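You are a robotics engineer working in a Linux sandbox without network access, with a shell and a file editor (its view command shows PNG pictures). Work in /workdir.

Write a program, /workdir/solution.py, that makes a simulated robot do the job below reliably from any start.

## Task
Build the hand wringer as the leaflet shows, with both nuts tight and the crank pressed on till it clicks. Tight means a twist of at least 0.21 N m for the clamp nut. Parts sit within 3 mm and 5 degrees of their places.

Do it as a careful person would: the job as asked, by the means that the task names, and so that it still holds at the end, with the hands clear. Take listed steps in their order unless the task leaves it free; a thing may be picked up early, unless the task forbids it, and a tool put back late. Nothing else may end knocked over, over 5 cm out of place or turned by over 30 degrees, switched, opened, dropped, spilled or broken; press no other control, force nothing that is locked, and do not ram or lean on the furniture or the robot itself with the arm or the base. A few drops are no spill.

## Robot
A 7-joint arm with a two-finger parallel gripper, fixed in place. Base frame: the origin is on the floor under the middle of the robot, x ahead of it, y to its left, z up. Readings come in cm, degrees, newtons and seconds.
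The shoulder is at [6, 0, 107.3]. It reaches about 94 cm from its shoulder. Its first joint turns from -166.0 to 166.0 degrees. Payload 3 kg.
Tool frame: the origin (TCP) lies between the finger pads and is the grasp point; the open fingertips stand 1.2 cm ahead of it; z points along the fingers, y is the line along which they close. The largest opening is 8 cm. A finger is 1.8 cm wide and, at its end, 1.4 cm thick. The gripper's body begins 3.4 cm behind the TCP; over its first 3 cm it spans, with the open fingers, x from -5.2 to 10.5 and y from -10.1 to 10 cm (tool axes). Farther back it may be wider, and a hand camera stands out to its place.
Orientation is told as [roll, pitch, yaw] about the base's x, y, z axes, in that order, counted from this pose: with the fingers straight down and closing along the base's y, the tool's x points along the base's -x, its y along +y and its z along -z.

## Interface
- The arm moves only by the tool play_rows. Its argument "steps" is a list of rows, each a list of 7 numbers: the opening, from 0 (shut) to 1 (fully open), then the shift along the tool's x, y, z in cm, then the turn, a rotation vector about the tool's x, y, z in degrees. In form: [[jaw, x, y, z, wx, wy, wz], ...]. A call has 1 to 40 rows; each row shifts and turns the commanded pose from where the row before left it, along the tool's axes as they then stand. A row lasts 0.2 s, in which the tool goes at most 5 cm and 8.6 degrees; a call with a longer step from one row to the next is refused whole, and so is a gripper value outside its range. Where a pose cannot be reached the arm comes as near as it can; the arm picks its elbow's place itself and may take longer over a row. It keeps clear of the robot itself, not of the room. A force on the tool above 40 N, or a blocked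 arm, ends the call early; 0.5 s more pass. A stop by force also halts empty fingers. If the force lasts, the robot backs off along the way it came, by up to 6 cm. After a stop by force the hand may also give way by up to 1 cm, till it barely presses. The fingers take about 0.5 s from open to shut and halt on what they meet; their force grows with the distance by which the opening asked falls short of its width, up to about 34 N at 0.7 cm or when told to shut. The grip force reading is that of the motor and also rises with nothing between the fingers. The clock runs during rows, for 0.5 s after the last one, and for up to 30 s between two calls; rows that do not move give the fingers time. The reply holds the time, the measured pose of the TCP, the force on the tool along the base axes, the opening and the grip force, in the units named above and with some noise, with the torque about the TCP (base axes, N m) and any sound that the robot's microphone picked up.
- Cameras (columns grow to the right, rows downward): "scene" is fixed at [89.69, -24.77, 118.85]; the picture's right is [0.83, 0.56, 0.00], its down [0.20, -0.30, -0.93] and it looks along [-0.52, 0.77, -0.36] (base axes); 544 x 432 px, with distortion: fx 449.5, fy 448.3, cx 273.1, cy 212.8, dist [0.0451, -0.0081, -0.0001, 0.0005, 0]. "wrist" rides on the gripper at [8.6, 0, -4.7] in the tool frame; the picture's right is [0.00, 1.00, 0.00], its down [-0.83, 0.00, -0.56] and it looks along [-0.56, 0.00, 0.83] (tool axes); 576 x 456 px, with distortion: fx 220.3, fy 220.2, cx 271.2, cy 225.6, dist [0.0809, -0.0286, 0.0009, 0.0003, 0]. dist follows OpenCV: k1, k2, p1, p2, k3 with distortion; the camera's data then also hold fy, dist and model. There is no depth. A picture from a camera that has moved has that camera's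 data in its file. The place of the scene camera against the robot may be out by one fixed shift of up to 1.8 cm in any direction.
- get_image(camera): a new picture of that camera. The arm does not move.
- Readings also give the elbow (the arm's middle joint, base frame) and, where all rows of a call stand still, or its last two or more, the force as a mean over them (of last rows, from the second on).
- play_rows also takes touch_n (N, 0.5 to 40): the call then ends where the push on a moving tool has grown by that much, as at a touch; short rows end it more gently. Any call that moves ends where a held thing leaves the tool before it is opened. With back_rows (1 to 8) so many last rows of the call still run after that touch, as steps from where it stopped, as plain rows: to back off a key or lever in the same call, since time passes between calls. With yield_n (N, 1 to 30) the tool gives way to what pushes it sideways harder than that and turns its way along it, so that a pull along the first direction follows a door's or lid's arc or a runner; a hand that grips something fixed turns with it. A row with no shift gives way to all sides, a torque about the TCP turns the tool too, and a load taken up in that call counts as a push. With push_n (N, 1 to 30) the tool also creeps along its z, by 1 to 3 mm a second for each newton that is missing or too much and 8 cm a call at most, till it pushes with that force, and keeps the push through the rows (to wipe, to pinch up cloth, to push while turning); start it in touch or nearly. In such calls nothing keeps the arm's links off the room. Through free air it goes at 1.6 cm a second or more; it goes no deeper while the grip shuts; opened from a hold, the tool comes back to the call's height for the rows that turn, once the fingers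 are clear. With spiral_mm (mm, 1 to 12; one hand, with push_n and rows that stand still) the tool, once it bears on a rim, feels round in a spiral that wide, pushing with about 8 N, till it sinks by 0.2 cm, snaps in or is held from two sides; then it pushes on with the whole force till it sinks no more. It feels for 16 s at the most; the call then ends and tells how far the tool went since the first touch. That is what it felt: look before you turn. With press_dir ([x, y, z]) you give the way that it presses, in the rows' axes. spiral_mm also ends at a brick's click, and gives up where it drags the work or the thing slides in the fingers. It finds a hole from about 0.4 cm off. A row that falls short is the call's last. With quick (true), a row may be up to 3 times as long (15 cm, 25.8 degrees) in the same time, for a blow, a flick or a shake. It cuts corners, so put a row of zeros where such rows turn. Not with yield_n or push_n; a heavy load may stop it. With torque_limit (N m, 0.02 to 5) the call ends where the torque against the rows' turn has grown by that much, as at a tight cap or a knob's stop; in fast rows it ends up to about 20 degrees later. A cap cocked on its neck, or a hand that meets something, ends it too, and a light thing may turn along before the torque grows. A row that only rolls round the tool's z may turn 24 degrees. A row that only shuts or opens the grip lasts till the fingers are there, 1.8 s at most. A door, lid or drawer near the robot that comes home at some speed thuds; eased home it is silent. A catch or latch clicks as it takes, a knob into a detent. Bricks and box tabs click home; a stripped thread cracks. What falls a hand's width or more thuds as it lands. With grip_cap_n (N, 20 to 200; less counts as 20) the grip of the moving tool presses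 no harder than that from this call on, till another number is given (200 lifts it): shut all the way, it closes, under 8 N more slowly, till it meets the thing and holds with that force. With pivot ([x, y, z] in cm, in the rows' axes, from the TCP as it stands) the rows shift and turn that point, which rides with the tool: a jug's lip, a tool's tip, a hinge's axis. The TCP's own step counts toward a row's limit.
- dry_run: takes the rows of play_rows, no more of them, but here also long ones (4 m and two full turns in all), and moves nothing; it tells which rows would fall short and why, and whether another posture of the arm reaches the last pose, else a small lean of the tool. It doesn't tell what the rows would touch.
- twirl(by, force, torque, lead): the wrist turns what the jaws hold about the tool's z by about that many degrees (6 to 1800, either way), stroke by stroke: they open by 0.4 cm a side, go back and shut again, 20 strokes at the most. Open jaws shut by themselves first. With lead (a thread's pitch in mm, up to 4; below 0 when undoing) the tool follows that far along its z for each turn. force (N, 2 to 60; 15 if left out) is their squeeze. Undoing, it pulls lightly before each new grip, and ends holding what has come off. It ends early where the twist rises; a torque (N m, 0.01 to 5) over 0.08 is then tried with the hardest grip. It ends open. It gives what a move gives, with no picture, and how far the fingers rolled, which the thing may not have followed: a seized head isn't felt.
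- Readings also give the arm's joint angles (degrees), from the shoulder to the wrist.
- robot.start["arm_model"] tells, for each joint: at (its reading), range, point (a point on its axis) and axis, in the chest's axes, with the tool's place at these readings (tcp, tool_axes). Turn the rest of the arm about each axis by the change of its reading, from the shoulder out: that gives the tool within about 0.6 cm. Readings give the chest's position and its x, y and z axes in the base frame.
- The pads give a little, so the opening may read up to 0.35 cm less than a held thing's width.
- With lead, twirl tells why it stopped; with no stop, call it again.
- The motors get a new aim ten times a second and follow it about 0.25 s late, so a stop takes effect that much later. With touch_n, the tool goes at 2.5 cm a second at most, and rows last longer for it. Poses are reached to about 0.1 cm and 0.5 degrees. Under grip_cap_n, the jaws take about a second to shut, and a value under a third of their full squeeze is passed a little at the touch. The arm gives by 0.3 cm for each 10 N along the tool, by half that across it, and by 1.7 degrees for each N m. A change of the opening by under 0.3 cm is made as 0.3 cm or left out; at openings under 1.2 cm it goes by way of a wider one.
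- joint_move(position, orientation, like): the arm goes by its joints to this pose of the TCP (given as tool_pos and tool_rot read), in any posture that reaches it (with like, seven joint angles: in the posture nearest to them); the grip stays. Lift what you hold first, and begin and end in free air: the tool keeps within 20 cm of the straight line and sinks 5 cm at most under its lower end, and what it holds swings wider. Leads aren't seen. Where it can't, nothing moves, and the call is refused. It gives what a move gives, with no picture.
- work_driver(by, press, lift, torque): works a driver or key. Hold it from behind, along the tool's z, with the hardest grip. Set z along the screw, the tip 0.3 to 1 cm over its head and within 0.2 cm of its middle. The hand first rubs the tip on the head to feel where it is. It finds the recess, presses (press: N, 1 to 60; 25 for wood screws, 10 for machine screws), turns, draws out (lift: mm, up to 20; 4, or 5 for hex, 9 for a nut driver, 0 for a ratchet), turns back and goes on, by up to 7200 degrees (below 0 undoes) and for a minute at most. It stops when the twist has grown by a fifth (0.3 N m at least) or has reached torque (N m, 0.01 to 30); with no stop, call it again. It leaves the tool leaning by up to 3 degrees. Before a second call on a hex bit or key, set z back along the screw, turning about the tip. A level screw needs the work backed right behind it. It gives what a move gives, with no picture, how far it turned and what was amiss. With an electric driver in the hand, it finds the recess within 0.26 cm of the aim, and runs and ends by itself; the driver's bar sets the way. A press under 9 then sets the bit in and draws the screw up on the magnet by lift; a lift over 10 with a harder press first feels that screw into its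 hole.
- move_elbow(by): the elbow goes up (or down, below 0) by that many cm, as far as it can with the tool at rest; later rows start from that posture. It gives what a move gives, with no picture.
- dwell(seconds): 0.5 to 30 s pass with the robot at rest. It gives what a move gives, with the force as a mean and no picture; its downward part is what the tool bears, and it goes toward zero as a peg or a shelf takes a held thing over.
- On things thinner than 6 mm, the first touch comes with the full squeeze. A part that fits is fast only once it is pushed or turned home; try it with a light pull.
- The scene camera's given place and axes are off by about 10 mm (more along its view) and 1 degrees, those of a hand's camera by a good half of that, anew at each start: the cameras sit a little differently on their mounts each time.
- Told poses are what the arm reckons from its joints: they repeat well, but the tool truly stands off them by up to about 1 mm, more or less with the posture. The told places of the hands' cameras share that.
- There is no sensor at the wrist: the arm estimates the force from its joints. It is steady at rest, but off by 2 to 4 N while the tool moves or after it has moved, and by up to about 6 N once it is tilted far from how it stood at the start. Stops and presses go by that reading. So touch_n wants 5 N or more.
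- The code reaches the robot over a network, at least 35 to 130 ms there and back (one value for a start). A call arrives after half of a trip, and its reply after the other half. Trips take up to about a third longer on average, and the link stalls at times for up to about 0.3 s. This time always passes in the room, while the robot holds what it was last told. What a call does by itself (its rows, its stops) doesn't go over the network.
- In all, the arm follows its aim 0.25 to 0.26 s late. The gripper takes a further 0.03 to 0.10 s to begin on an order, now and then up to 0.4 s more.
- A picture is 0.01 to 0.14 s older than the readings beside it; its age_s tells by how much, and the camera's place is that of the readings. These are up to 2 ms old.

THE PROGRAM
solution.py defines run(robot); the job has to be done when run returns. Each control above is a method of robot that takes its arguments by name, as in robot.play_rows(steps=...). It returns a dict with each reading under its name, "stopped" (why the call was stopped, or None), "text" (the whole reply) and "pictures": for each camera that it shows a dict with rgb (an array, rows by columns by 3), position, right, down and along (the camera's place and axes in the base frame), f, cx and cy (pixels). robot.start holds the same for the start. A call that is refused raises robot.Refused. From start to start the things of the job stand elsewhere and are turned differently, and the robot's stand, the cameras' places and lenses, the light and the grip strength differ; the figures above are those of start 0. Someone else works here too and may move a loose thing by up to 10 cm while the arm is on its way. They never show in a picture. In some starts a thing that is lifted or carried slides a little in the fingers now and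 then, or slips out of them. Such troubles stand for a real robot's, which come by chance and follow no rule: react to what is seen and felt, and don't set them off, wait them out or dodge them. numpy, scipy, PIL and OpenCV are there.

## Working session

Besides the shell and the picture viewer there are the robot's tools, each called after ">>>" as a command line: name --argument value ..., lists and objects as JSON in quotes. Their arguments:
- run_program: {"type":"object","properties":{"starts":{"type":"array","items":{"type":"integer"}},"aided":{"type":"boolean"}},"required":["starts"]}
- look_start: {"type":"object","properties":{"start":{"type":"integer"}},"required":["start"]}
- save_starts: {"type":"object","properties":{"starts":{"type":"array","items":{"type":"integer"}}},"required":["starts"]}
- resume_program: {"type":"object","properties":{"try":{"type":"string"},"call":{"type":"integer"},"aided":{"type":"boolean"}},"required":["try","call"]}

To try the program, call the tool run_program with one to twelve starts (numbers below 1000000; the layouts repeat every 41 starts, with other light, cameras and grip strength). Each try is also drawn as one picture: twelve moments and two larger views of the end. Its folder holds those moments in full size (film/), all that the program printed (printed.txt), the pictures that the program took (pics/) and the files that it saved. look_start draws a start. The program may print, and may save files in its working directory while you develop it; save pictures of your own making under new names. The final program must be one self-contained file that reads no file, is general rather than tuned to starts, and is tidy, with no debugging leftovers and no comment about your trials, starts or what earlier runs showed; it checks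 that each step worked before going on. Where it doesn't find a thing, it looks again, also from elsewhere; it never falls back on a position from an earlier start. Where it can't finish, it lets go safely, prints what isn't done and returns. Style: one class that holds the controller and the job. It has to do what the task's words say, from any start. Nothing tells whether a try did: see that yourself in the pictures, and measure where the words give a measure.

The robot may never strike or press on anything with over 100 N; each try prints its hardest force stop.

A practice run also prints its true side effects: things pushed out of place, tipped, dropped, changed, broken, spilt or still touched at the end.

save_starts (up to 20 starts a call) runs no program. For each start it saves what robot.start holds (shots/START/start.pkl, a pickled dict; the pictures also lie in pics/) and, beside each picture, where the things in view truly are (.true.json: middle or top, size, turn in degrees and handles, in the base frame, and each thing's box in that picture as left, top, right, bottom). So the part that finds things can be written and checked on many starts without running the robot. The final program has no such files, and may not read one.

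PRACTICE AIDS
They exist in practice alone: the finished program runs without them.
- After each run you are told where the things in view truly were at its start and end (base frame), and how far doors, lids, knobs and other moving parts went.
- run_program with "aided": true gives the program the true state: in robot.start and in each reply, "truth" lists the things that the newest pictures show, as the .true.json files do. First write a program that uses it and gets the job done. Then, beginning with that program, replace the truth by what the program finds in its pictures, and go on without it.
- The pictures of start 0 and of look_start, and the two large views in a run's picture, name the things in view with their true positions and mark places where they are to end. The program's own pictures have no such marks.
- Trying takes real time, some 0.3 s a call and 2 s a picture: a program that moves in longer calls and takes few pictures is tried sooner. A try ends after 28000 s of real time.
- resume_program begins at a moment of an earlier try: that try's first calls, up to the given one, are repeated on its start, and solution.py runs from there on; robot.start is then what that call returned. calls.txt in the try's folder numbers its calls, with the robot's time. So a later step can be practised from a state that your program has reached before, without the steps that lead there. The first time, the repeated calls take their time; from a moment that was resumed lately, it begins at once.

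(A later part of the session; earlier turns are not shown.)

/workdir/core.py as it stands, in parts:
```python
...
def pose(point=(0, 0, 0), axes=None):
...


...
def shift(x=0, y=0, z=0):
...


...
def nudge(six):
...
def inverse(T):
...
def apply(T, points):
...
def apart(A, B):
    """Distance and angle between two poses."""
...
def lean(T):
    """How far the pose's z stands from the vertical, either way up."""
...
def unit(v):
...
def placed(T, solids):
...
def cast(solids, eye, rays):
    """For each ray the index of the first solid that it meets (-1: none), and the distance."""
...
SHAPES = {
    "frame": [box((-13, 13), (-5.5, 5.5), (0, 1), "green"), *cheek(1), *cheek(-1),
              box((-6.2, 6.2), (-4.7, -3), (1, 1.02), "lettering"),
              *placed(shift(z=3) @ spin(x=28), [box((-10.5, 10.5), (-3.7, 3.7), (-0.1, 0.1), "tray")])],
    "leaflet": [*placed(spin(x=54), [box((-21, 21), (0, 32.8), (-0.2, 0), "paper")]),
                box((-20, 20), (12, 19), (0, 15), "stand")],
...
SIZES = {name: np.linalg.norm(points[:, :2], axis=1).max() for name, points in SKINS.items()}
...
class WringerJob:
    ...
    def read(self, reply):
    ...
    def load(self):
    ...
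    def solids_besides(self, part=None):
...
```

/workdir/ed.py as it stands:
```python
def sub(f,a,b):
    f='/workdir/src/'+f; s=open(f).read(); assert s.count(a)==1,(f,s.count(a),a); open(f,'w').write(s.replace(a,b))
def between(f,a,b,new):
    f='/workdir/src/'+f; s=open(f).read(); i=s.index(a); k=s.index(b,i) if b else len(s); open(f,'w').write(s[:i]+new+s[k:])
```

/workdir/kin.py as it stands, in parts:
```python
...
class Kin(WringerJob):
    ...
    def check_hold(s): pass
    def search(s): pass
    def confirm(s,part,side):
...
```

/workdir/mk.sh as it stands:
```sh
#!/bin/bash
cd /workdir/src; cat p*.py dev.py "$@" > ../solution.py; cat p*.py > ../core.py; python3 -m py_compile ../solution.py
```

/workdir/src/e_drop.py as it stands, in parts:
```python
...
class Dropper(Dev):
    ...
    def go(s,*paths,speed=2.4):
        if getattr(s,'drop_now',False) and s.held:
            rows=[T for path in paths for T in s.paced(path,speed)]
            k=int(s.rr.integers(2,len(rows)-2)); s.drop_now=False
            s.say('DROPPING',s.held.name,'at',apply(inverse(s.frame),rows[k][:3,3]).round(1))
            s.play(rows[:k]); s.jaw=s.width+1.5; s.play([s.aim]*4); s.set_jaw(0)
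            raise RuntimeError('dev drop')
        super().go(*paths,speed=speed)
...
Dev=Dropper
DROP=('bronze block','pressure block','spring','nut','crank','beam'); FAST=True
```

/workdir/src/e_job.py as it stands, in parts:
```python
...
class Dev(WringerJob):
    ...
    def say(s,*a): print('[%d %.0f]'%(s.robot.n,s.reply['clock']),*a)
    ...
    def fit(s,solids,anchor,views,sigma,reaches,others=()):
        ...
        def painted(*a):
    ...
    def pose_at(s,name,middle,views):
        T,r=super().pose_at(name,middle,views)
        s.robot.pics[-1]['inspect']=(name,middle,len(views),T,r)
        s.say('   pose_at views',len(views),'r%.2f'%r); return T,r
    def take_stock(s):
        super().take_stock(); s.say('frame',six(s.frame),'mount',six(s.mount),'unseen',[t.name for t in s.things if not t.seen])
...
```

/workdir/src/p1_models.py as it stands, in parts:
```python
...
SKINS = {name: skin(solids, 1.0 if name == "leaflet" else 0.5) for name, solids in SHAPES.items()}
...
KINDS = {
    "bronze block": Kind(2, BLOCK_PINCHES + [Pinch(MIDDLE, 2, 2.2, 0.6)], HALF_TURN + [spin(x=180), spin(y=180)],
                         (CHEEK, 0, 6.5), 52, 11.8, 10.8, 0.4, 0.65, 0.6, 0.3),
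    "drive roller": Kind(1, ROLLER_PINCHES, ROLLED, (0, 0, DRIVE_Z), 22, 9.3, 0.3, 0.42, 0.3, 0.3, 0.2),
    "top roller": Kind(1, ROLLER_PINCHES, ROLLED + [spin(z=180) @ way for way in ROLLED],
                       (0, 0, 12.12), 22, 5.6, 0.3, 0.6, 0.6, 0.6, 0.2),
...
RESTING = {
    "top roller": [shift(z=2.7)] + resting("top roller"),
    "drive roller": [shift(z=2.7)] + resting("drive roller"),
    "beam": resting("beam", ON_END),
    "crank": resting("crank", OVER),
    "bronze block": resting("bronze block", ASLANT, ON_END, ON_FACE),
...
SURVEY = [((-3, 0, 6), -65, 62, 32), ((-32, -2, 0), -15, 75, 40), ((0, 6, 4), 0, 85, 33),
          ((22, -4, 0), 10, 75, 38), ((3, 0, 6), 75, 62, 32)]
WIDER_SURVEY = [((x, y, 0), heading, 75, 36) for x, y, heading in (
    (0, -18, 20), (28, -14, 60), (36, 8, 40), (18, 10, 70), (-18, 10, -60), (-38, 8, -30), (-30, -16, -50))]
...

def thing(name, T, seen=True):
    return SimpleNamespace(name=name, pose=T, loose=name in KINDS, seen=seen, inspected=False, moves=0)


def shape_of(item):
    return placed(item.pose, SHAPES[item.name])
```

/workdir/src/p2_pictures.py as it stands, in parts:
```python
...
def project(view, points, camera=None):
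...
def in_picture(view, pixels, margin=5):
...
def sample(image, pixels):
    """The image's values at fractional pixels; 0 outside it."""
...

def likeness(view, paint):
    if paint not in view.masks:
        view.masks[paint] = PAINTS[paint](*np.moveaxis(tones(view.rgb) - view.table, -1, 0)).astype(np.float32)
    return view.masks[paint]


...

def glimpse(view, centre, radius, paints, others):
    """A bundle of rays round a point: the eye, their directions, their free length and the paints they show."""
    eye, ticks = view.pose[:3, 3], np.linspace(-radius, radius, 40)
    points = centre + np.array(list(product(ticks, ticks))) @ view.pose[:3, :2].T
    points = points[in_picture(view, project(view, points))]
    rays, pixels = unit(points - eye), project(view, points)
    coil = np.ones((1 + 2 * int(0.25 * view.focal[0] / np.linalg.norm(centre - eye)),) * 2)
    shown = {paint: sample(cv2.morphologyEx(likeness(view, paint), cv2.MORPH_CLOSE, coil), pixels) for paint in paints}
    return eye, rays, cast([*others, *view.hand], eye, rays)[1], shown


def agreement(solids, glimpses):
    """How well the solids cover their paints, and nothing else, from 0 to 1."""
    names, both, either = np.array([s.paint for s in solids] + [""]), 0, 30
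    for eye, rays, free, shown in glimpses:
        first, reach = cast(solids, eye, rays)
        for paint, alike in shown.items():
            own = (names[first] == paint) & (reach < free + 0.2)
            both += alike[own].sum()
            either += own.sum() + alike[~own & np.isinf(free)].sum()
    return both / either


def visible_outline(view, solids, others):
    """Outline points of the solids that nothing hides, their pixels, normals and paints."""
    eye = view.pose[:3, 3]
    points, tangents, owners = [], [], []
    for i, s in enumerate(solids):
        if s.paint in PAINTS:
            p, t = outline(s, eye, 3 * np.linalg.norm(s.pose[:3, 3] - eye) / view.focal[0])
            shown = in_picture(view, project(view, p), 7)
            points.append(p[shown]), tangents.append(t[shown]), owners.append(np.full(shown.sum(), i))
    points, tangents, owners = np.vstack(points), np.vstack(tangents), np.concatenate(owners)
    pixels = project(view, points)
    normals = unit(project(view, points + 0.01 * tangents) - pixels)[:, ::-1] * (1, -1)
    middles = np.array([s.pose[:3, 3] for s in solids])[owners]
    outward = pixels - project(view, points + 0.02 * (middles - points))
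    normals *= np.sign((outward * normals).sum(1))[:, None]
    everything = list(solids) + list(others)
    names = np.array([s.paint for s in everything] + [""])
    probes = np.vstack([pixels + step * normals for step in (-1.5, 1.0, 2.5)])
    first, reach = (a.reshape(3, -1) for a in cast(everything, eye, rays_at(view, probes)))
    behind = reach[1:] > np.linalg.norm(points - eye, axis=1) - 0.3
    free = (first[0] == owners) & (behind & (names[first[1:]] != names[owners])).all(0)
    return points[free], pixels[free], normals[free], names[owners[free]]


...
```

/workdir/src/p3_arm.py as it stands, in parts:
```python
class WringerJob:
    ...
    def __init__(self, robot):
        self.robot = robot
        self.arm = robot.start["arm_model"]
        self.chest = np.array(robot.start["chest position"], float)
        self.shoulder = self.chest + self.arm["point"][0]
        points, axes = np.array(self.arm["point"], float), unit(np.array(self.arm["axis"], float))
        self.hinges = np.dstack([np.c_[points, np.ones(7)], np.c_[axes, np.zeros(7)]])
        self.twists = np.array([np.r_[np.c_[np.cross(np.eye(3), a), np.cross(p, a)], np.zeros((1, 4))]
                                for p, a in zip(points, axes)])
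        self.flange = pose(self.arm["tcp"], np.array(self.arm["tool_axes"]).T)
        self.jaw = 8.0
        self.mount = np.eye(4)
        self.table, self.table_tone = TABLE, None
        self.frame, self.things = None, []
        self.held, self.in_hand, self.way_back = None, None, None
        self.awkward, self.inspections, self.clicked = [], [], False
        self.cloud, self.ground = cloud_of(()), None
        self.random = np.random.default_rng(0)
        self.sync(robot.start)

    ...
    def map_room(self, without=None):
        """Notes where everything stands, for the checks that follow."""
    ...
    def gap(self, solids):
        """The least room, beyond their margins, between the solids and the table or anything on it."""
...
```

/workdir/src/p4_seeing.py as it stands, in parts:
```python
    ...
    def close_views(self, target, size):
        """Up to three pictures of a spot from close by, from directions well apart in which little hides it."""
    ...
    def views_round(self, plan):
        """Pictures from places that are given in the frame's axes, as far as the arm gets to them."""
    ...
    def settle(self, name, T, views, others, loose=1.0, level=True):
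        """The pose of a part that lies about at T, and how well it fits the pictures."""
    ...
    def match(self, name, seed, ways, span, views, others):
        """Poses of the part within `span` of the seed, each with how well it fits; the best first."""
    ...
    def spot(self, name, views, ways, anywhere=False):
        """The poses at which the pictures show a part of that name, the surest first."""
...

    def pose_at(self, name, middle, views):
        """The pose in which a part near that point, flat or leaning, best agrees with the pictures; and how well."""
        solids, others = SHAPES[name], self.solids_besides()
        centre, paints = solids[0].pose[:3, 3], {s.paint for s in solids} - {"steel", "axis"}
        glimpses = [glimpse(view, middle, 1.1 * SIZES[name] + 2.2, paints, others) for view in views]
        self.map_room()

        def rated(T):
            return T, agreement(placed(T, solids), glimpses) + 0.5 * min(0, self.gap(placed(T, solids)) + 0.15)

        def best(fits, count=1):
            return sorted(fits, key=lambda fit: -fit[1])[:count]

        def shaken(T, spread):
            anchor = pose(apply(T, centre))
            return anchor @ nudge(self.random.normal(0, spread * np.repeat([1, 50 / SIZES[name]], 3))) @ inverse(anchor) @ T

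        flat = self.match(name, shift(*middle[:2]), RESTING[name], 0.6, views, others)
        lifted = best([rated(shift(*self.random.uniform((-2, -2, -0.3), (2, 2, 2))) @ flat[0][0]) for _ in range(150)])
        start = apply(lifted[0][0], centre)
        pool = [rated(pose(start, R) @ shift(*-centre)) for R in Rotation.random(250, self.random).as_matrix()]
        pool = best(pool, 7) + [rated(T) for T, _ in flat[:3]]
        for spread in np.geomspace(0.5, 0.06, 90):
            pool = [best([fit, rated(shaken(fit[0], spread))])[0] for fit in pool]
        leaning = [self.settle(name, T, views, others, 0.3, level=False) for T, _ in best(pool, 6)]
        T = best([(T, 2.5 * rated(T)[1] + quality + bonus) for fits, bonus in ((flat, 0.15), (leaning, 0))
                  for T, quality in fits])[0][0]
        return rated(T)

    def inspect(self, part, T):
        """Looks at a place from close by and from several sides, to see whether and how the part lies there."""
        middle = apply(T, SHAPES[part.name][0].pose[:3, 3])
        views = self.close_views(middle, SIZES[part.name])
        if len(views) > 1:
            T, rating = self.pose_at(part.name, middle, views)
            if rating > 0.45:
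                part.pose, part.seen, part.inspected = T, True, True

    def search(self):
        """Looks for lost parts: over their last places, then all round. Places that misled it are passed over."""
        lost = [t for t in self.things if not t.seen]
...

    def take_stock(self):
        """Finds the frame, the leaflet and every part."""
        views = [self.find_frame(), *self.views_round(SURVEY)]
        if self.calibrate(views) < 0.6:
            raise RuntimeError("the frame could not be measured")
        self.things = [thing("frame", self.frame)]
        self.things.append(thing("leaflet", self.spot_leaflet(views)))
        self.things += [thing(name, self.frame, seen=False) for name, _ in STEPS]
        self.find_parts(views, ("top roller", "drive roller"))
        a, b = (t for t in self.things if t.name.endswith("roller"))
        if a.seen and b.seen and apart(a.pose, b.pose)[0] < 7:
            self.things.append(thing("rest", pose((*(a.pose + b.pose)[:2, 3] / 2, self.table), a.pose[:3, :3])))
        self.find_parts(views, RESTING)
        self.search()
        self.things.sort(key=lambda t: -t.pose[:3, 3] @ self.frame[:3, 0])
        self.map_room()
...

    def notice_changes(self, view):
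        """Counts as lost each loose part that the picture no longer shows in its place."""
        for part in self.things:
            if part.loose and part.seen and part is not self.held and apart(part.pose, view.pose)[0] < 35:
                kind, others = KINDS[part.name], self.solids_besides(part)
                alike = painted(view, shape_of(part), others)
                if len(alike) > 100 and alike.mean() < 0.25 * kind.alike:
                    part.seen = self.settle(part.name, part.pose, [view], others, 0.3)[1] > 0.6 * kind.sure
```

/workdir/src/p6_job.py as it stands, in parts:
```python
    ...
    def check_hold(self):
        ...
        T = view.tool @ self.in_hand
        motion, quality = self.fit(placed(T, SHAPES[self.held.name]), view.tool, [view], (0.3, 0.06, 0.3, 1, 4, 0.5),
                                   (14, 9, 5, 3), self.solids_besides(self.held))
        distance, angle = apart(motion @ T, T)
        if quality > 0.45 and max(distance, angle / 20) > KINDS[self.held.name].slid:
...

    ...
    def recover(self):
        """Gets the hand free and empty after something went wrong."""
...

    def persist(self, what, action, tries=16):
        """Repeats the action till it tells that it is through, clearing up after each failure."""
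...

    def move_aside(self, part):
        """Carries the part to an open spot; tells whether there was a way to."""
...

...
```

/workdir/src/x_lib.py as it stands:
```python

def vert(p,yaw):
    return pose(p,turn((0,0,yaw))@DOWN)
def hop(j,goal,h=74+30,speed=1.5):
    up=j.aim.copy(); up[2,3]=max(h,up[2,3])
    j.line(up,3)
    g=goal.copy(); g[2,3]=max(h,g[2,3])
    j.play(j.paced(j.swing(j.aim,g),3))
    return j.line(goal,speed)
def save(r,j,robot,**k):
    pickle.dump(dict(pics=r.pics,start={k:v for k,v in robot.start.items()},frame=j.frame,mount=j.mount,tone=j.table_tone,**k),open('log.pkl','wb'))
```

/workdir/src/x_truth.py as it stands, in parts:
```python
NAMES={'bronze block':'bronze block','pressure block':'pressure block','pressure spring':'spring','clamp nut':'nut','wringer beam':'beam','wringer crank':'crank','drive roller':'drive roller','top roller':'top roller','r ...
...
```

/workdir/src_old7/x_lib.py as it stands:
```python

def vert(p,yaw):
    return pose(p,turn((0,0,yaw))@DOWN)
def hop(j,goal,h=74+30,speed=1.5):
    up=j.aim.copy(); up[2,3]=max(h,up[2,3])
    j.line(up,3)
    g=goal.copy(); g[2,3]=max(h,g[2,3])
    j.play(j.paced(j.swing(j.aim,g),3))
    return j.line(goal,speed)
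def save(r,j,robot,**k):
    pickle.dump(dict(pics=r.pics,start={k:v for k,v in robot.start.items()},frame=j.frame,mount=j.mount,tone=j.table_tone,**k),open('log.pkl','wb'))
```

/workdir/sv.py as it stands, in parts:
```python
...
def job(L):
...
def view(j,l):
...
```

View /tmp/a.png

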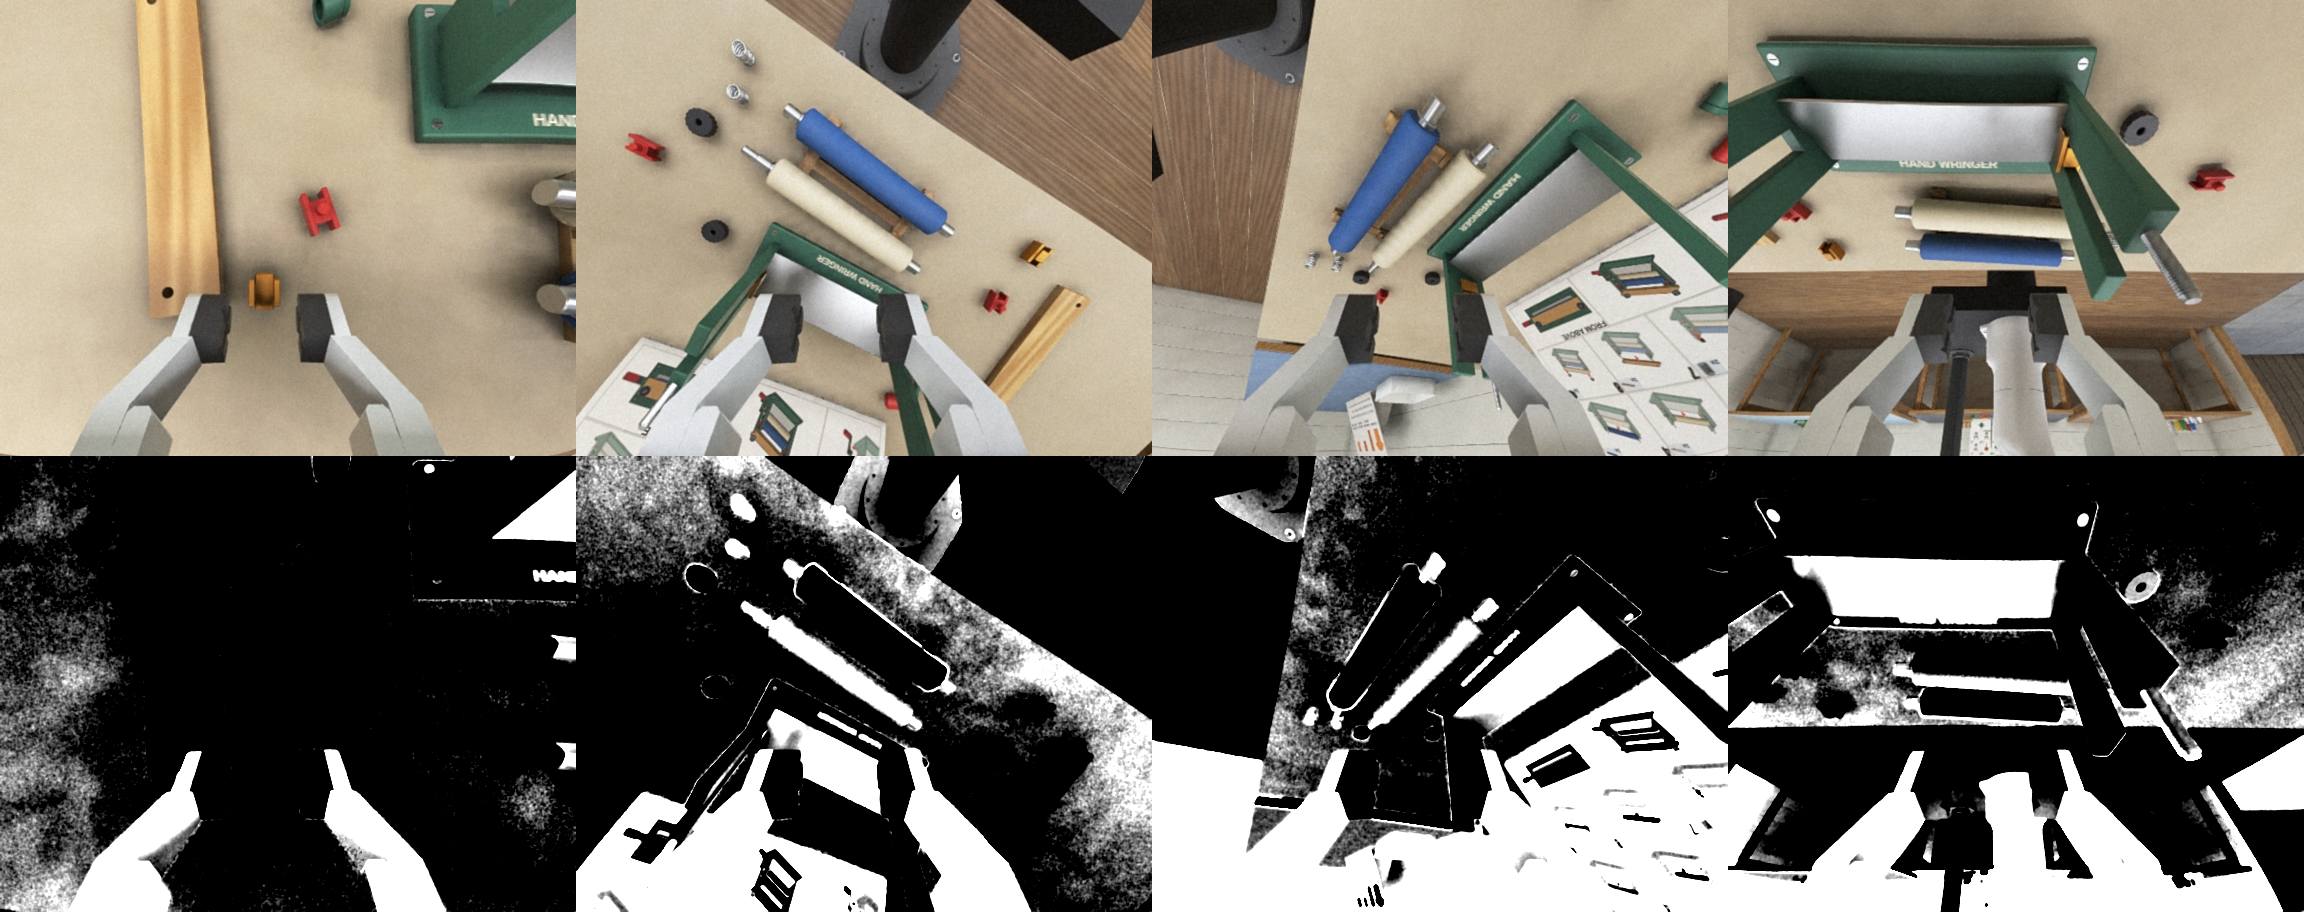

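```bash
cd /workdir && cat > holdtest2.py <<'E'
"""in-hand fits: translation only against free, on logged check_hold pictures"""
import os; os.environ['OMP_NUM_THREADS']=os.environ['OPENBLAS_NUM_THREADS']='1'
from sv import *
exec(open('src/x_truth.py').read())
OFF={'pressure block':(0,0,.5),'drive roller':(.9,0,0),'crank':(3.35,2.8,0)}
def one(run):
    L=load(run); j=job(L); out=[]
    for p in L['pics']:
        if p['name'][-1]!='check_hold' or not p.get('held'): continue
        v=view(j,p); name=p['held']; T=v.tool@p['in_hand']
        ts=[t for t in p['truth'] or [] if NAMES.get(t['name'])==name and np.linalg.norm(t['centre']-apply(T,OFF.get(name,(0,0,0))))<2]
        if not ts: continue
        t=ts[0]; j.things=[x for x in p['things'] if not(x.name==name and x.loose)]; others=j.solids_besides()
        r=dict(run=run,n=p['n'],name=name,tilt=t['tilt'],lean=lean(v.tool))
        for key,sig in (('none',(.001,)*3+(.01,)*3),('shift',(.3,.06,.3,.3,.3,.3)),('free',(.3,.06,.3,1,4,.5))):
            m,q=j.fit(placed(T,SHAPES[name]),pose(apply(T,SHAPES[name][0].pose[:3,3]) if SIZES[name]<3 else v.tool[:3,3],v.tool[:3,:3]),[v],sig,(14,9,5,3) if key!='none' else (3,),others)
            U=m@T; r[key]=dict(q=q,err=(t['centre']-apply(U,OFF.get(name,(0,0,0))))@v.tool[:3,:3],d=apart(U,T),tilt=np.degrees(np.arccos(np.clip(U[2,2 if 'roller' not in name and name!='crank' else 0],-1,1))))
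        out.append(r)
    return out
if __name__=='__main__':
    from multiprocessing import Pool
    runs=[f.split('/')[1] for f in sorted(glob.glob('runs/03*/log.pkl'))]
    with Pool(2) as p: R=sum(p.map(one,runs),[])
    pickle.dump(R,open('/tmp/hold.pkl','wb')); print(len(R))
E
./mk.sh x_lib.py x_truth.py e_job.py; time python3 holdtest2.py; cat > holdsum.py <<'E'
import pickle,numpy as np
R=pickle.load(open('/tmp/hold.pkl','rb'))
def te(r,k):
    f=lambda a:min(a,180-a); return abs(f(r[k]['tilt'])-f(r['tilt']))
for name in sorted({r['name'] for r in R}):
    S=[r for r in R if r['name']==name]; print(name,len(S))
    for k in ('none','shift','free'):
        e=np.array([np.linalg.norm(r[k]['err']) for r in S]); t=np.array([te(r,k) for r in S]); q=np.array([r[k]['q'] for r in S])
        print('   %-5s err50/90/max %.2f %.2f %.2f  tilt90/max %.0f %.0f  q10/50 %.2f %.2f'%(k,*np.percentile(e,(50,90,100)),*np.percentile(t,(90,100)),*np.percentile(q,(10,50))))
print()
for r in R:
    if np.linalg.norm(r['none']['err'])>.4 or te(r,'none')>3.5 or r['free']['d'][1]>6:
        print(r['run'],r['n'],r['name'][:6],'lean%.0f'%r['lean'],*['| %s e%.2f t%.0f q%.2f d%.2f/%.0f'%(k,np.linalg.norm(r[k]['err']),te(r,k),r[k]['q'],*r[k]['d']) for k in ('none','shift','free')])
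E
python3 holdsum.py
```

```text
410
beam 21
   none  err50/90/max 0.10 0.26 0.26  tilt90/max 0 1  q10/50 0.39 0.84
   shift err50/90/max 0.10 0.18 0.34  tilt90/max 0 1  q10/50 0.43 0.85
   free  err50/90/max 0.10 0.17 0.24  tilt90/max 1 2  q10/50 0.49 0.85
bronze block 92
   none  err50/90/max 0.11 0.19 0.60  tilt90/max 1 39  q10/50 0.53 0.80
   shift err50/90/max 0.11 0.16 0.56  tilt90/max 1 39  q10/50 0.77 0.88
   free  err50/90/max 0.11 0.17 0.51  tilt90/max 2 38  q10/50 0.77 0.88
crank 32
   none  err50/90/max 0.11 0.27 0.48  tilt90/max 1 6  q10/50 0.20 0.50
   shift err50/90/max 0.09 0.35 0.51  tilt90/max 1 6  q10/50 0.50 0.71
   free  err50/90/max 0.08 0.26 0.45  tilt90/max 1 3  q10/50 0.56 0.73
drive roller 28
   none  err50/90/max 0.15 0.21 0.26  tilt90/max 0 1  q10/50 0.05 0.20
   shift err50/90/max 0.15 0.24 0.28  tilt90/max 0 1  q10/50 0.16 0.27
   free  err50/90/max 0.15 0.21 0.25  tilt90/max 1 2  q10/50 0.17 0.27
nut 60
   none  err50/90/max 0.12 0.25 0.42  tilt90/max 0 1  q10/50 0.23 0.60
   shift err50/90/max 0.13 0.23 0.47  tilt90/max 0 1  q10/50 0.59 0.68
   free  err50/90/max 0.12 0.19 0.29  tilt90/max 1 2  q10/50 0.58 0.68
pressure block 69
   none  err50/90/max 0.14 0.27 0.63  tilt90/max 3 90  q10/50 0.40 0.71
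   shift err50/90/max 0.15 0.28 0.54  tilt90/max 3 90  q10/50 0.70 0.80
   free  err50/90/max 0.15 0.27 0.41  tilt90/max 3 89  q10/50 0.69 0.81
spring 71
   none  err50/90/max 0.09 0.18 0.22  tilt90/max 0 1  q10/50 0.14 0.29
   shift err50/90/max 0.23 0.43 0.78  tilt90/max 0 1  q10/50 0.34 0.44
   free  err50/90/max 0.25 0.43 0.75  tilt90/max 1 4  q10/50 0.33 0.44
top roller 37
   none  err50/90/max 0.11 0.17 0.22  tilt90/max 0 0  q10/50 0.66 0.79
   shift err50/90/max 0.09 0.16 0.24  tilt90/max 0 0  q10/50 0.91 0.97
   free  err50/90/max 0.09 0.16 0.24  tilt90/max 0 0  q10/50 0.91 0.97

030_start0 21 pressu lean8 | none e0.63 t3 q0.28 d0.00/0 | shift e0.20 t3 q0.76 d0.69/0 | free e0.19 t2 q0.78 d0.69/2
030_start0 240 nut lean0 | none e0.42 t0 q0.67 d0.00/0 | shift e0.23 t0 q0.71 d0.21/0 | free e0.19 t1 q0.72 d0.27/1
030_start14 21 crank lean11 | none e0.45 t6 q0.04 d0.00/0 | shift e0.50 t6 q0.32 d0.80/0 | free e0.08 t1 q0.29 d0.54/8
030_start14 23 crank lean4 | none e0.48 t6 q0.02 d0.00/0 | shift e0.51 t6 q0.27 d0.66/0 | free e0.45 t3 q0.34 d0.86/4
030_start17 122 pressu lean21 | none e0.11 t0 q0.60 d0.00/0 | shift e0.08 t0 q0.67 d0.05/0 | free e0.26 t7 q0.68 d0.23/7
030_start17 126 pressu lean28 | none e0.33 t7 q0.66 d0.00/0 | shift e0.35 t7 q0.69 d0.03/0 | free e0.35 t6 q0.68 d0.04/0
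031_start10 22 bronze lean6 | none e0.16 t4 q0.62 d0.00/0 | shift e0.20 t4 q0.76 d0.09/0 | free e0.20 t4 q0.81 d0.08/1
031_start10 36 bronze lean0 | none e0.36 t39 q0.47 d0.00/0 | shift e0.56 t39 q0.45 d0.21/0 | free e0.51 t38 q0.46 d0.16/1
031_start10 38 bronze lean0 | none e0.34 t39 q0.44 d0.00/0 | shift e0.06 t39 q0.55 d0.36/0 | free e0.05 t38 q0.57 d0.35/1
031_start13 22 bronze lean3 | none e0.47 t0 q0.19 d0.00/0 | shift e0.06 t0 q0.89 d0.51/0 | free e0.07 t0 q0.89 d0.51/0
031_start13 61 bronze lean0 | none e0.60 t1 q0.26 d0.00/0 | shift e0.08 t1 q0.89 d0.57/0 | free e0.09 t1 q0.89 d0.57/2
031_start2 31 pressu lean0 | none e0.43 t90 q0.25 d0.00/0 | shift e0.54 t90 q0.24 d0.11/0 | free e0.41 t89 q0.44 d0.25/2
031_start2 33 pressu lean0 | none e0.38 t90 q0.27 d0.00/0 | shift e0.48 t90 q0.25 d0.10/0 | free e0.40 t81 q0.52 d0.04/9
031_start2 35 pressu lean9 | none e0.39 t81 q0.55 d0.00/0 | shift e0.42 t81 q0.47 d0.15/0 | free e0.36 t80 q0.50 d0.21/1
031_start31 21 pressu lean5 | none e0.25 t4 q0.53 d0.00/0 | shift e0.24 t4 q0.50 d0.15/0 | free e0.21 t2 q0.76 d0.16/3
031_start31 25 pressu lean0 | none e0.17 t4 q0.47 d0.00/0 | shift e0.20 t4 q0.70 d0.15/0 | free e0.14 t1 q0.90 d0.13/3
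032_start10 308 crank lean0 | none e0.42 t0 q0.59 d0.00/0 | shift e0.34 t0 q0.57 d0.09/0 | free e0.37 t1 q0.57 d0.20/1
033_start12 154 bronze lean48 | none e0.09 t1 q0.53 d0.00/0 | shift e0.05 t0 q0.61 d0.13/0 | free e0.22 t12 q0.74 d0.13/12
033_start12 158 bronze lean36 | none e0.21 t12 q0.57 d0.00/0 | shift e0.11 t12 q0.51 d0.11/0 | free e0.15 t8 q0.60 d0.11/4
033_start12 288 bronze lean36 | none e0.12 t11 q0.56 d0.00/0 | shift e0.13 t11 q0.58 d0.03/0 | free e0.06 t8 q0.70 d0.08/3
033_start12 292 bronze lean29 | none e0.15 t11 q0.56 d0.00/0 | shift e0.07 t11 q0.64 d0.13/0 | free e0.09 t5 q0.77 d0.14/6
033_start12 294 bronze lean30 | none e0.06 t4 q0.90 d0.00/0 | shift e0.08 t4 q0.92 d0.02/0 | free e0.09 t2 q0.91 d0.05/2
real	0m31.822s
user	0m57.182s
sys	0m1.568s
```

```bash
cd /workdir && python3 - <<'E'
from ed import *
between('p6_job.py','''        motion, quality = self.fit(placed(T, SHAPES[self.held.name]), view.tool''','''        distance, angle = apart(motion @ T, T)''','''        slid, turned = (self.fit(placed(T, SHAPES[self.held.name]), view.tool, [view], (0.3, 0.06, 0.3, *angles),
                                 (14, 9, 5, 3), self.solids_besides(self.held))
                        for angles in ((0.3, 0.3, 0.3), (1, 4, 0.5)))
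        motion, quality = turned if turned[1] > slid[1] + 0.15 else slid
''')
between('p2_pictures.py','def glimpse(','def visible_outline(','''def glimpse(view, centre, radius, paints, others):
    """Rays round a point: the eye, their directions and free lengths, and how much of each paint they show.

    Rays that end on something known which looks like one of the paints are left out."""
    eye, ticks = view.pose[:3, 3], np.linspace(-radius, radius, 40)
    points = centre + np.array(list(product(ticks, ticks))) @ view.pose[:3, :2].T
    rays, pixels, solids = unit(points - eye), project(view, points), [*others, *view.hand]
    first, free = cast(solids, eye, rays)
    misleading = {"paper", *paints}.union(*(family for family in LOOKALIKES if family & paints))
    keep = in_picture(view, pixels) & np.array([s.paint not in misleading for s in solids] + [True])[first]
    coil = np.ones((1 + 2 * int(0.25 * view.focal[0] / np.linalg.norm(centre - eye)),) * 2)
    return eye, rays[keep], free[keep], {
        paint: sample(cv2.morphologyEx(likeness(view, paint), cv2.MORPH_CLOSE, coil), pixels[keep]) for paint in paints}


def agreement(solids, glimpses):
    """How well the solids cover their paints, and nothing else, from 0 to 1."""
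    names, both, either = np.array([s.paint for s in solids] + [""]), 0, 30
    for eye, rays, free, shown in glimpses:
        first, reach = cast(solids, eye, rays)
        for paint, alike in shown.items():
            own = (names[first] == paint) & (reach < free + 0.2)
            both += alike[own].sum()
            either += own.sum() + alike[~own].sum()
    return both / either


''')
sub('p2_pictures.py','''}


def likeness(''','''}
LOOKALIKES = [{"cream", "steel", "wire", "tray", "lettering", "finger", "hand"}, {"wood", "rest", "bronze"},
              {"black", "pad"}]


def likeness(''')
between('p4_seeing.py','    def pose_at(','    def take_stock(','''    def pose_at(self, name, middle, views):
        """The pose, flat or leaning, in which a part near that point best fits the pictures; None if none does."""
        solids, others = SHAPES[name], self.solids_besides()
        centre, paints = solids[0].pose[:3, 3], {s.paint for s in solids} - {"steel", "axis"}
        glimpses = [glimpse(view, middle, 1.1 * SIZES[name] + 2.2, paints, others) for view in views]
        self.map_room()

        def rated(T):
            afloat = max(0, abs(self.gap(placed(T, solids)) - 0.1) - 0.25)
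            return T, agreement(placed(T, solids), glimpses) - 0.5 * afloat

        def best(fits, count=1):
            return sorted(fits, key=lambda fit: -fit[1])[:count]

        def shaken(T, spread):
            anchor, steps = pose(apply(T, centre)), spread * np.repeat([1, 50 / SIZES[name]], 3)
            return anchor @ nudge(self.random.normal(0, steps)) @ inverse(anchor) @ T

        flat = self.match(name, shift(*middle[:2]), RESTING[name], 0.6, views, others)
        shifts = self.random.uniform((-2, -2, -0.3), (2, 2, 2), (150, 3))
        start = max((shift(*way) @ flat[0][0] for way in shifts), key=lambda T: agreement(placed(T, solids), glimpses))
        pool = [rated(pose(apply(start, centre), R) @ shift(*-centre))
                for R in Rotation.random(250, self.random).as_matrix()]
        pool = best(pool, 7) + [rated(T) for T, _ in flat[:3]]
        for spread in np.geomspace(0.5, 0.06, 90):
            pool = [best([fit, rated(shaken(fit[0], spread))])[0] for fit in pool]
        leaning = [self.settle(name, T, views, others, 0.3, level=False) for T, _ in best(pool, 6)]
        fits = [(T, 2.5 * rated(T)[1] + quality + bonus, quality)
                for group, bonus in ((flat, 0.15), (leaning, 0)) for T, quality in group]
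        self.dev = [(f[0], rated(f[0])[1], f[2], i < len(flat)) for i, f in enumerate(fits)] + [(T, r, 0, 2) for T, r in best(pool, 3)]
        T, _, quality = best(fits)[0]
        sure = KINDS[name].sure
        return T if quality > 1.2 * sure or quality > 0.6 * sure and rated(T)[1] > 0.45 else None

    def inspect(self, part, T):
        """Looks at a place from close by and from several sides, to see whether and how the part lies there."""
        self.inspections.append((part.name, T))
        middle = apply(T, SHAPES[part.name][0].pose[:3, 3])
        views = self.close_views(middle, SIZES[part.name])
        T = self.pose_at(part.name, middle, views) if len(views) > 1 else None
        if T is not None:
            part.pose, part.seen, part.inspected = T, True, True

    def search(self, lost):
        """Looks for these parts over their last places, then all round. Places that misled it are passed over."""
        spots = [apply(inverse(self.frame), (*t.pose[:2, 3], self.table)) for t in lost[:2]]
        plan = [(spot, heading, 72, 30) for spot in spots for heading in (-35, 45)] + SURVEY + WIDER_SURVEY
        views, hints, earlier = [], [], len(self.inspections)

        def follow_up(least, count):
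            for share, part, T in sorted(hints, key=lambda hint: -hint[0]):
                same = [i for i, (name, place) in enumerate(self.inspections)
                        if name == part.name and apart(T, place)[0] < 1 + SIZES[name] / 3]
                fresh = len(same) < 3 and max(same, default=-1) < earlier
                if fresh and not part.seen and share > least and len(self.inspections) < earlier + count:
                    self.inspect(part, T)
            return all(t.seen for t in lost)

        for view in self.views_round(plan if lost else []):
            views.append(view)
            hints += [(quality / KINDS[t.name].sure, t, T) for t in lost if not t.seen and len(views) > 1
                      for T, quality in self.spot(t.name, views[-4:], RESTING[t.name], len(views) > 3)]
            if follow_up(0.75, 3 * len(lost)):
                return
        if not follow_up(0.3, 6 * len(lost)):
            self.inspections.clear()

''')
sub('p4_seeing.py','''        self.search()
''','''        self.search([t for t in self.things if not t.seen])
''')
between('p4_seeing.py','    def notice_changes(',None,'''    def notice_changes(self, view):
        """Counts as lost each loose part that should be in the picture and is not."""
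        for part in self.things:
            shown = in_picture(view, project(view, apply(part.pose, SKINS[part.name]))).mean() > 0.7
            if part.loose and part.seen and part is not self.held and shown and apart(part.pose, view.pose)[0] < 35:
                kind, others = KINDS[part.name], self.solids_besides(part)
                alike = painted(view, shape_of(part), others)
                if len(alike) > 100 and alike.mean() < 0.25 * kind.alike:
                    part.seen = self.settle(part.name, part.pose, [view], others, 0.3)[1] > 0.6 * kind.sure
''')
between('p6_job.py','    def persist(','    def move_aside(','''    def persist(self, name, action, tries=16):
        """Repeats the action till it tells that it is through, clearing up after each failure."""
        troubles, failed = [], False
        for _ in range(tries):
            try:
                if failed:
                    self.recover()
                failed = False
                self.search([t for t in self.things if not t.seen and (t.name == name or t not in self.missing)])
                self.missing = [t for t in self.things if not t.seen]
                if action():
                    return
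            except (RuntimeError, self.robot.Refused) as trouble:
                print(f"{name}: {trouble}")
                failed = True
                troubles.append(str(trouble))
                if troubles[-5:].count(troubles[-1]) == 5:
                    break
        raise RuntimeError(f"gave up on the {name}")

''')
sub('p3_arm.py','self.awkward, self.inspections, self.clicked = [], [], False','self.awkward, self.missing, self.inspections, self.clicked = [], [], [], False')
between('p1_models.py','def thing(','def shape_of(','''class Thing(SimpleNamespace):
    pass


''') if False else None
sub('p6_job.py','(t.name == name or t not in self.missing)','(t.name == name or id(t) not in self.missing)')
sub('p6_job.py','self.missing = [t for t in self.things if not t.seen]','self.missing = [id(t) for t in self.things if not t.seen]')
sub('e_job.py','''        T,r=super().pose_at(name,middle,views)
        s.robot.pics[-1]['inspect']=(name,middle,len(views),T,r)
        s.say('   pose_at views',len(views),'r%.2f'%r); return T,r
''','''        T=super().pose_at(name,middle,views)
        s.robot.pics[-1]['inspect']=(name,middle,len(views),T)
        s.say('   pose_at views',len(views),*['r%.2f q%.2f'%max(((r,q) for _,r,q,f in s.dev if f==k),key=lambda x:2.5*x[0]+x[1]) for k in (1,0)]); return T
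''')
E
sed -i 's/def search(s): pass/def search(s,lost): pass/' kin.py
./mk.sh x_lib.py x_truth.py e_job.py
cat > posetest.py <<'E'
"""re-run pose_at on the close views of logged runs"""
import os; os.environ['OMP_NUM_THREADS']=os.environ['OPENBLAS_NUM_THREADS']='1'
from sv import *
exec(open('src/x_truth.py').read())
OFF={'pressure block':(0,0,.5),'drive roller':(.9,0,0),'crank':(3.35,2.8,0)}
def tilt(T): return np.degrees(np.arccos(np.clip(T[2,2],-1,1)))
def one(run):
    L=load(run); j=job(L); out=[]; P=L['pics']
    if run=='032_start2':
        for i,p in enumerate(P):
            if p['n'] in (217,248,262): p['inspect']=('spring',apply(j.frame,(8.8,-12,.7)),3)
            if p['n']==290: p['inspect']=('spring',apply(j.frame,(3,-4.6,.7)),3)
            if p['n']==274: p['inspect']=('spring',apply(j.frame,(-23.5,24,.7)),3)
    for i,p in enumerate(P):
        if 'inspect' not in p: continue
        name,mid,k=p['inspect'][:3]
        if len(sys.argv)>2 and sys.argv[2] not in name: continue
        ps=P[i-k+1:i+1]; j.things=p['things']; vs=[view(j,x) for x in ps]
        ts=[t for x in ps for t in x['truth'] or [] if NAMES.get(t['name'])==name and np.linalg.norm(t['centre']-mid)<3+SIZES[name]/2 and not any(o.name==name and o.seen and np.linalg.norm(o.pose[:3,3]-t['centre'])<1.5 for o in j.things)]
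        T=j.pose_at(name,mid,vs); s='%s %3d %-6s %s '%(run,p['n'],name[:6],'FOUND' if T is not None else 'none ')
        s+='true t%3d'%ts[0]['tilt'] if ts else 'absent   '
        for f in (1,0,2):
            U,r,q,_=max((d for d in j.dev if d[3]==f),key=lambda d:2.5*d[1]+d[2])
            s+=' |%s r%.2f q%.2f t%3.0f'%('*' if U is T else ' ',r,q,tilt(U))+(' e%.2f'%np.linalg.norm(ts[0]['centre']-apply(U,OFF.get(name,(0,0,0)))) if ts else '      ')
        out.append(s)
    return out
if __name__=='__main__':
    from multiprocessing import Pool
    runs=[f.split('/')[1] for a in sys.argv[1].split(',') for f in sorted(glob.glob('runs/%s*/log.pkl'%a))]
    with Pool(2) as p:
        for o in p.imap(one,runs): print('\n'.join(o))
E
time python3 posetest.py 033,032_start2
```

```text
033_start12  33 bronze FOUND true t  0 |* r0.84 q0.90 t  0 e0.05 |  r0.84 q0.94 t179 e0.06 |* r0.84 q0.00 t  0 e0.05
033_start12  76 bronze FOUND true t180 |* r0.83 q0.94 t  0 e0.04 |  r0.83 q0.96 t  1 e0.08 |* r0.83 q0.00 t  0 e0.04
033_start12  93 bronze FOUND true t180 |* r0.85 q0.95 t  0 e0.07 |  r0.84 q0.94 t  1 e0.08 |* r0.85 q0.00 t  0 e0.07
033_start12 113 bronze FOUND true t 90 |* r0.85 q0.89 t 90 e0.06 |  r0.85 q0.90 t 89 e0.07 |* r0.85 q0.00 t 90 e0.06
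033_start12 143 bronze FOUND true t 90 |* r0.80 q0.83 t 90 e0.09 |  r0.81 q0.83 t 91 e0.12 |* r0.80 q0.00 t 90 e0.09
033_start12 309 drive  FOUND true t 90 |* r0.20 q0.60 t  0 e0.05 |  r0.20 q0.41 t 48 e1.64 |  r0.21 q0.00 t 61 e2.00
033_start12 315 bronze FOUND true t180 |* r0.81 q0.91 t  0 e0.08 |  r0.81 q0.91 t180 e0.10 |  r0.81 q0.00 t173 e0.12
033_start12 323 drive  none  absent    |  r-0.63 q0.30 t  0       |  r0.05 q0.01 t 21       |  r0.07 q0.00 t  3      
033_start12 331 drive  none  absent    |  r-0.22 q0.26 t  0       |  r0.16 q0.46 t156       |  r0.16 q0.00 t144      
033_start12 339 drive  none  absent    |  r-0.70 q0.42 t  0       |  r0.08 q0.07 t 88       |  r0.08 q0.00 t 86      
033_start12 349 drive  none  absent    |  r-0.49 q0.39 t  0       |  r0.13 q0.05 t 62       |  r0.14 q0.00 t 64      
033_start12 355 drive  none  absent    |  r0.07 q0.01 t  0       |  r-0.17 q0.02 t133       |  r0.15 q0.00 t104      
033_start12 371 drive  none  absent    |  r-0.71 q0.23 t  0       |  r0.09 q0.08 t 85       |  r0.16 q0.00 t 85      
033_start12 377 drive  none  absent    |  r-0.47 q0.48 t  0       |  r0.08 q0.07 t113       |  r0.12 q0.00 t  5      
033_start12 385 drive  none  absent    |  r-0.46 q0.18 t  0       |  r0.13 q0.05 t 69       |  r0.15 q0.00 t104      
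033_start12 393 drive  none  absent    |  r-0.73 q0.06 t  0       |  r0.07 q0.06 t 18       |  r0.08 q0.00 t 22      
033_start12 426 drive  FOUND true t 90 |* r0.20 q0.55 t  0 e0.06 |  r0.21 q0.45 t111 e1.61 |  r0.21 q0.00 t119 e1.98
033_start12 434 drive  none  absent    |  r-0.74 q0.03 t  0       |  r0.02 q0.02 t129       |  r0.07 q0.00 t134      
033_start12 442 drive  none  absent    |  r-0.48 q0.38 t  0       |  r0.12 q0.09 t 18       |  r0.13 q0.00 t114      
033_start12 452 drive  none  absent    |  r-0.62 q0.28 t  0       |  r0.03 q0.08 t 62       |  r0.04 q0.00 t 38      
033_start12 464 drive  none  absent    |  r-0.70 q0.24 t  0       |  r0.08 q0.10 t 82       |  r0.09 q0.00 t 82      
033_start12 470 drive  none  absent    |  r-0.46 q0.45 t  0       |  r0.08 q0.06 t145       |  r0.10 q0.00 t  2      
033_start12 478 drive  none  absent    |  r-0.47 q0.18 t  0       |  r0.11 q0.03 t 70       |  r0.14 q0.00 t140      
033_start12 486 drive  none  absent    |  r0.07 q0.07 t  0       |  r-0.77 q0.63 t  5       |  r0.12 q0.00 t  3      
033_start12 500 drive  none  absent    |  r-0.63 q0.28 t  0       |  r0.18 q0.12 t 97       |  r0.17 q0.00 t 99      
033_start12 506 drive  none  absent    |  r-0.48 q0.39 t  0       |  r0.12 q0.08 t 72       |  r0.12 q0.00 t108      
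033_start12 520 drive  FOUND true t 90 |* r0.21 q0.60 t  0 e0.06 |  r0.21 q0.67 t 21 e0.13 |  r0.22 q0.00 t  5 e0.84
033_start12 528 drive  none  absent    |  r-0.46 q0.45 t  0       |  r0.08 q0.07 t 49       |  r0.14 q0.00 t  4      
033_start12 536 drive  none  absent    |  r-0.71 q0.33 t  0       |  r0.15 q0.08 t  8       |  r0.15 q0.00 t  7      
033_start12 542 drive  none  absent    |  r-0.48 q0.31 t  0       |  r0.12 q0.03 t 27       |  r0.13 q0.00 t149      
033_start12 552 drive  none  absent    |  r-0.71 q0.24 t  0       |  r0.14 q0.06 t153       |  r0.16 q0.00 t 83      
033_start12 558 drive  none  absent    |  r-0.64 q0.07 t  0       |  r0.03 q0.19 t 54       |  r0.06 q0.00 t 97      
033_start5  35 bronze FOUND true t  0 |* r0.80 q0.88 t  0 e0.23 |  r0.82 q0.87 t177 e0.24 |  r0.81 q0.00 t170 e0.27
033_start5  73 bronze FOUND true t  0 |* r0.82 q0.93 t  0 e0.15 |  r0.83 q0.93 t  1 e0.17 |  r0.82 q0.00 t  2 e0.11
033_start5 152 pressu FOUND true t  0 |* r0.81 q0.93 t  0 e0.20 |  r0.82 q0.94 t  1 e0.23 |  r0.82 q0.00 t  2 e0.26
033_start5 197 pressu FOUND true t 90 |* r0.84 q0.94 t 90 e0.19 |  r0.84 q0.95 t 89 e0.18 |* r0.84 q0.00 t 90 e0.19
033_start5 256 spring FOUND true t  0 |* r0.81 q0.84 t  0 e0.13 |  r0.82 q0.84 t  2 e0.14 |  r0.81 q0.00 t  6 e0.16
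033_start5 299 spring FOUND true t 90 |* r0.61 q0.33 t 90 e0.30 |  r0.62 q0.33 t 93 e0.37 |  r0.64 q0.00 t 95 e0.26
033_start5 329 spring FOUND true t 90 |* r0.63 q0.42 t 90 e0.15 |  r0.62 q0.52 t 81 e0.17 |  r0.65 q0.00 t 95 e0.21
033_start5 374 beam   FOUND true t  0 |* r0.59 q0.83 t  0 e0.17 |  r0.54 q0.86 t  1 e0.20 |  r0.59 q0.00 t  0 e0.19
033_start5 415 nut    FOUND true t  0 |* r0.72 q0.78 t  0 e0.14 |  r0.73 q0.81 t  2 e0.20 |  r0.74 q0.00 t161 e0.27
033_start5 439 nut    FOUND true t  0 |* r0.58 q0.69 t  0 e0.17 |  r0.58 q0.72 t177 e0.39 |  r0.60 q0.00 t140 e0.68
033_start5 532 crank  FOUND true t 90 |* r0.67 q0.85 t  0 e0.22 |  r0.67 q0.85 t  1 e0.22 |  r0.68 q0.00 t  7 e0.27
032_start2 217 spring FOUND true t121 |  r0.41 q0.23 t 90 e0.48 |* r0.59 q0.40 t 70 e0.09 |  r0.60 q0.00 t116 e0.05
032_start2 248 spring FOUND true t121 |  r0.47 q0.27 t 90 e0.76 |* r0.57 q0.37 t 57 e0.19 |  r0.59 q0.00 t120 e0.07
032_start2 262 spring FOUND true t121 |  r0.48 q0.28 t 90 e0.47 |* r0.54 q0.35 t 67 e0.19 |  r0.56 q0.00 t 62 e0.13
032_start2 274 spring FOUND absent    |  r0.23 q0.26 t 90       |* r0.27 q0.46 t157       |  r0.27 q0.00 t161      
032_start2 290 spring FOUND absent    |* r-0.15 q0.57 t 90       |  r0.00 q0.29 t130       |  r0.00 q0.00 t120      
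real	3m17.987s
user	4m14.612s
sys	0m0.591s
```

```bash
cd /workdir && python3 - <<'E'
from ed import *
sub('p4_seeing.py','''        sure = KINDS[name].sure
        return T if quality > 1.2 * sure or quality > 0.6 * sure and rated(T)[1] > 0.45 else None
''','''        if "cream" in paints:  # it hardly stands out from the table, so the outline has to tell
            return T if quality > 0.48 and rated(T)[1] > 0.05 else None
        return T if quality > 0.6 * KINDS[name].sure and rated(T)[1] > 0.42 else None
''')
sub('e_drop.py',"DROP=('bronze block','pressure block','spring','nut','crank','beam')","DROP=('bronze block','pressure block','spring','nut','crank','beam','top roller','drive roller')")
sub('e_drop.py',"k=int(s.rr.integers(2,len(rows)-2))","k=int(s.rr.integers(len(rows)//3,len(rows)-2))")
E
./mk.sh x_lib.py x_truth.py e_job.py e_drop.py
```

```text
(no output)
```

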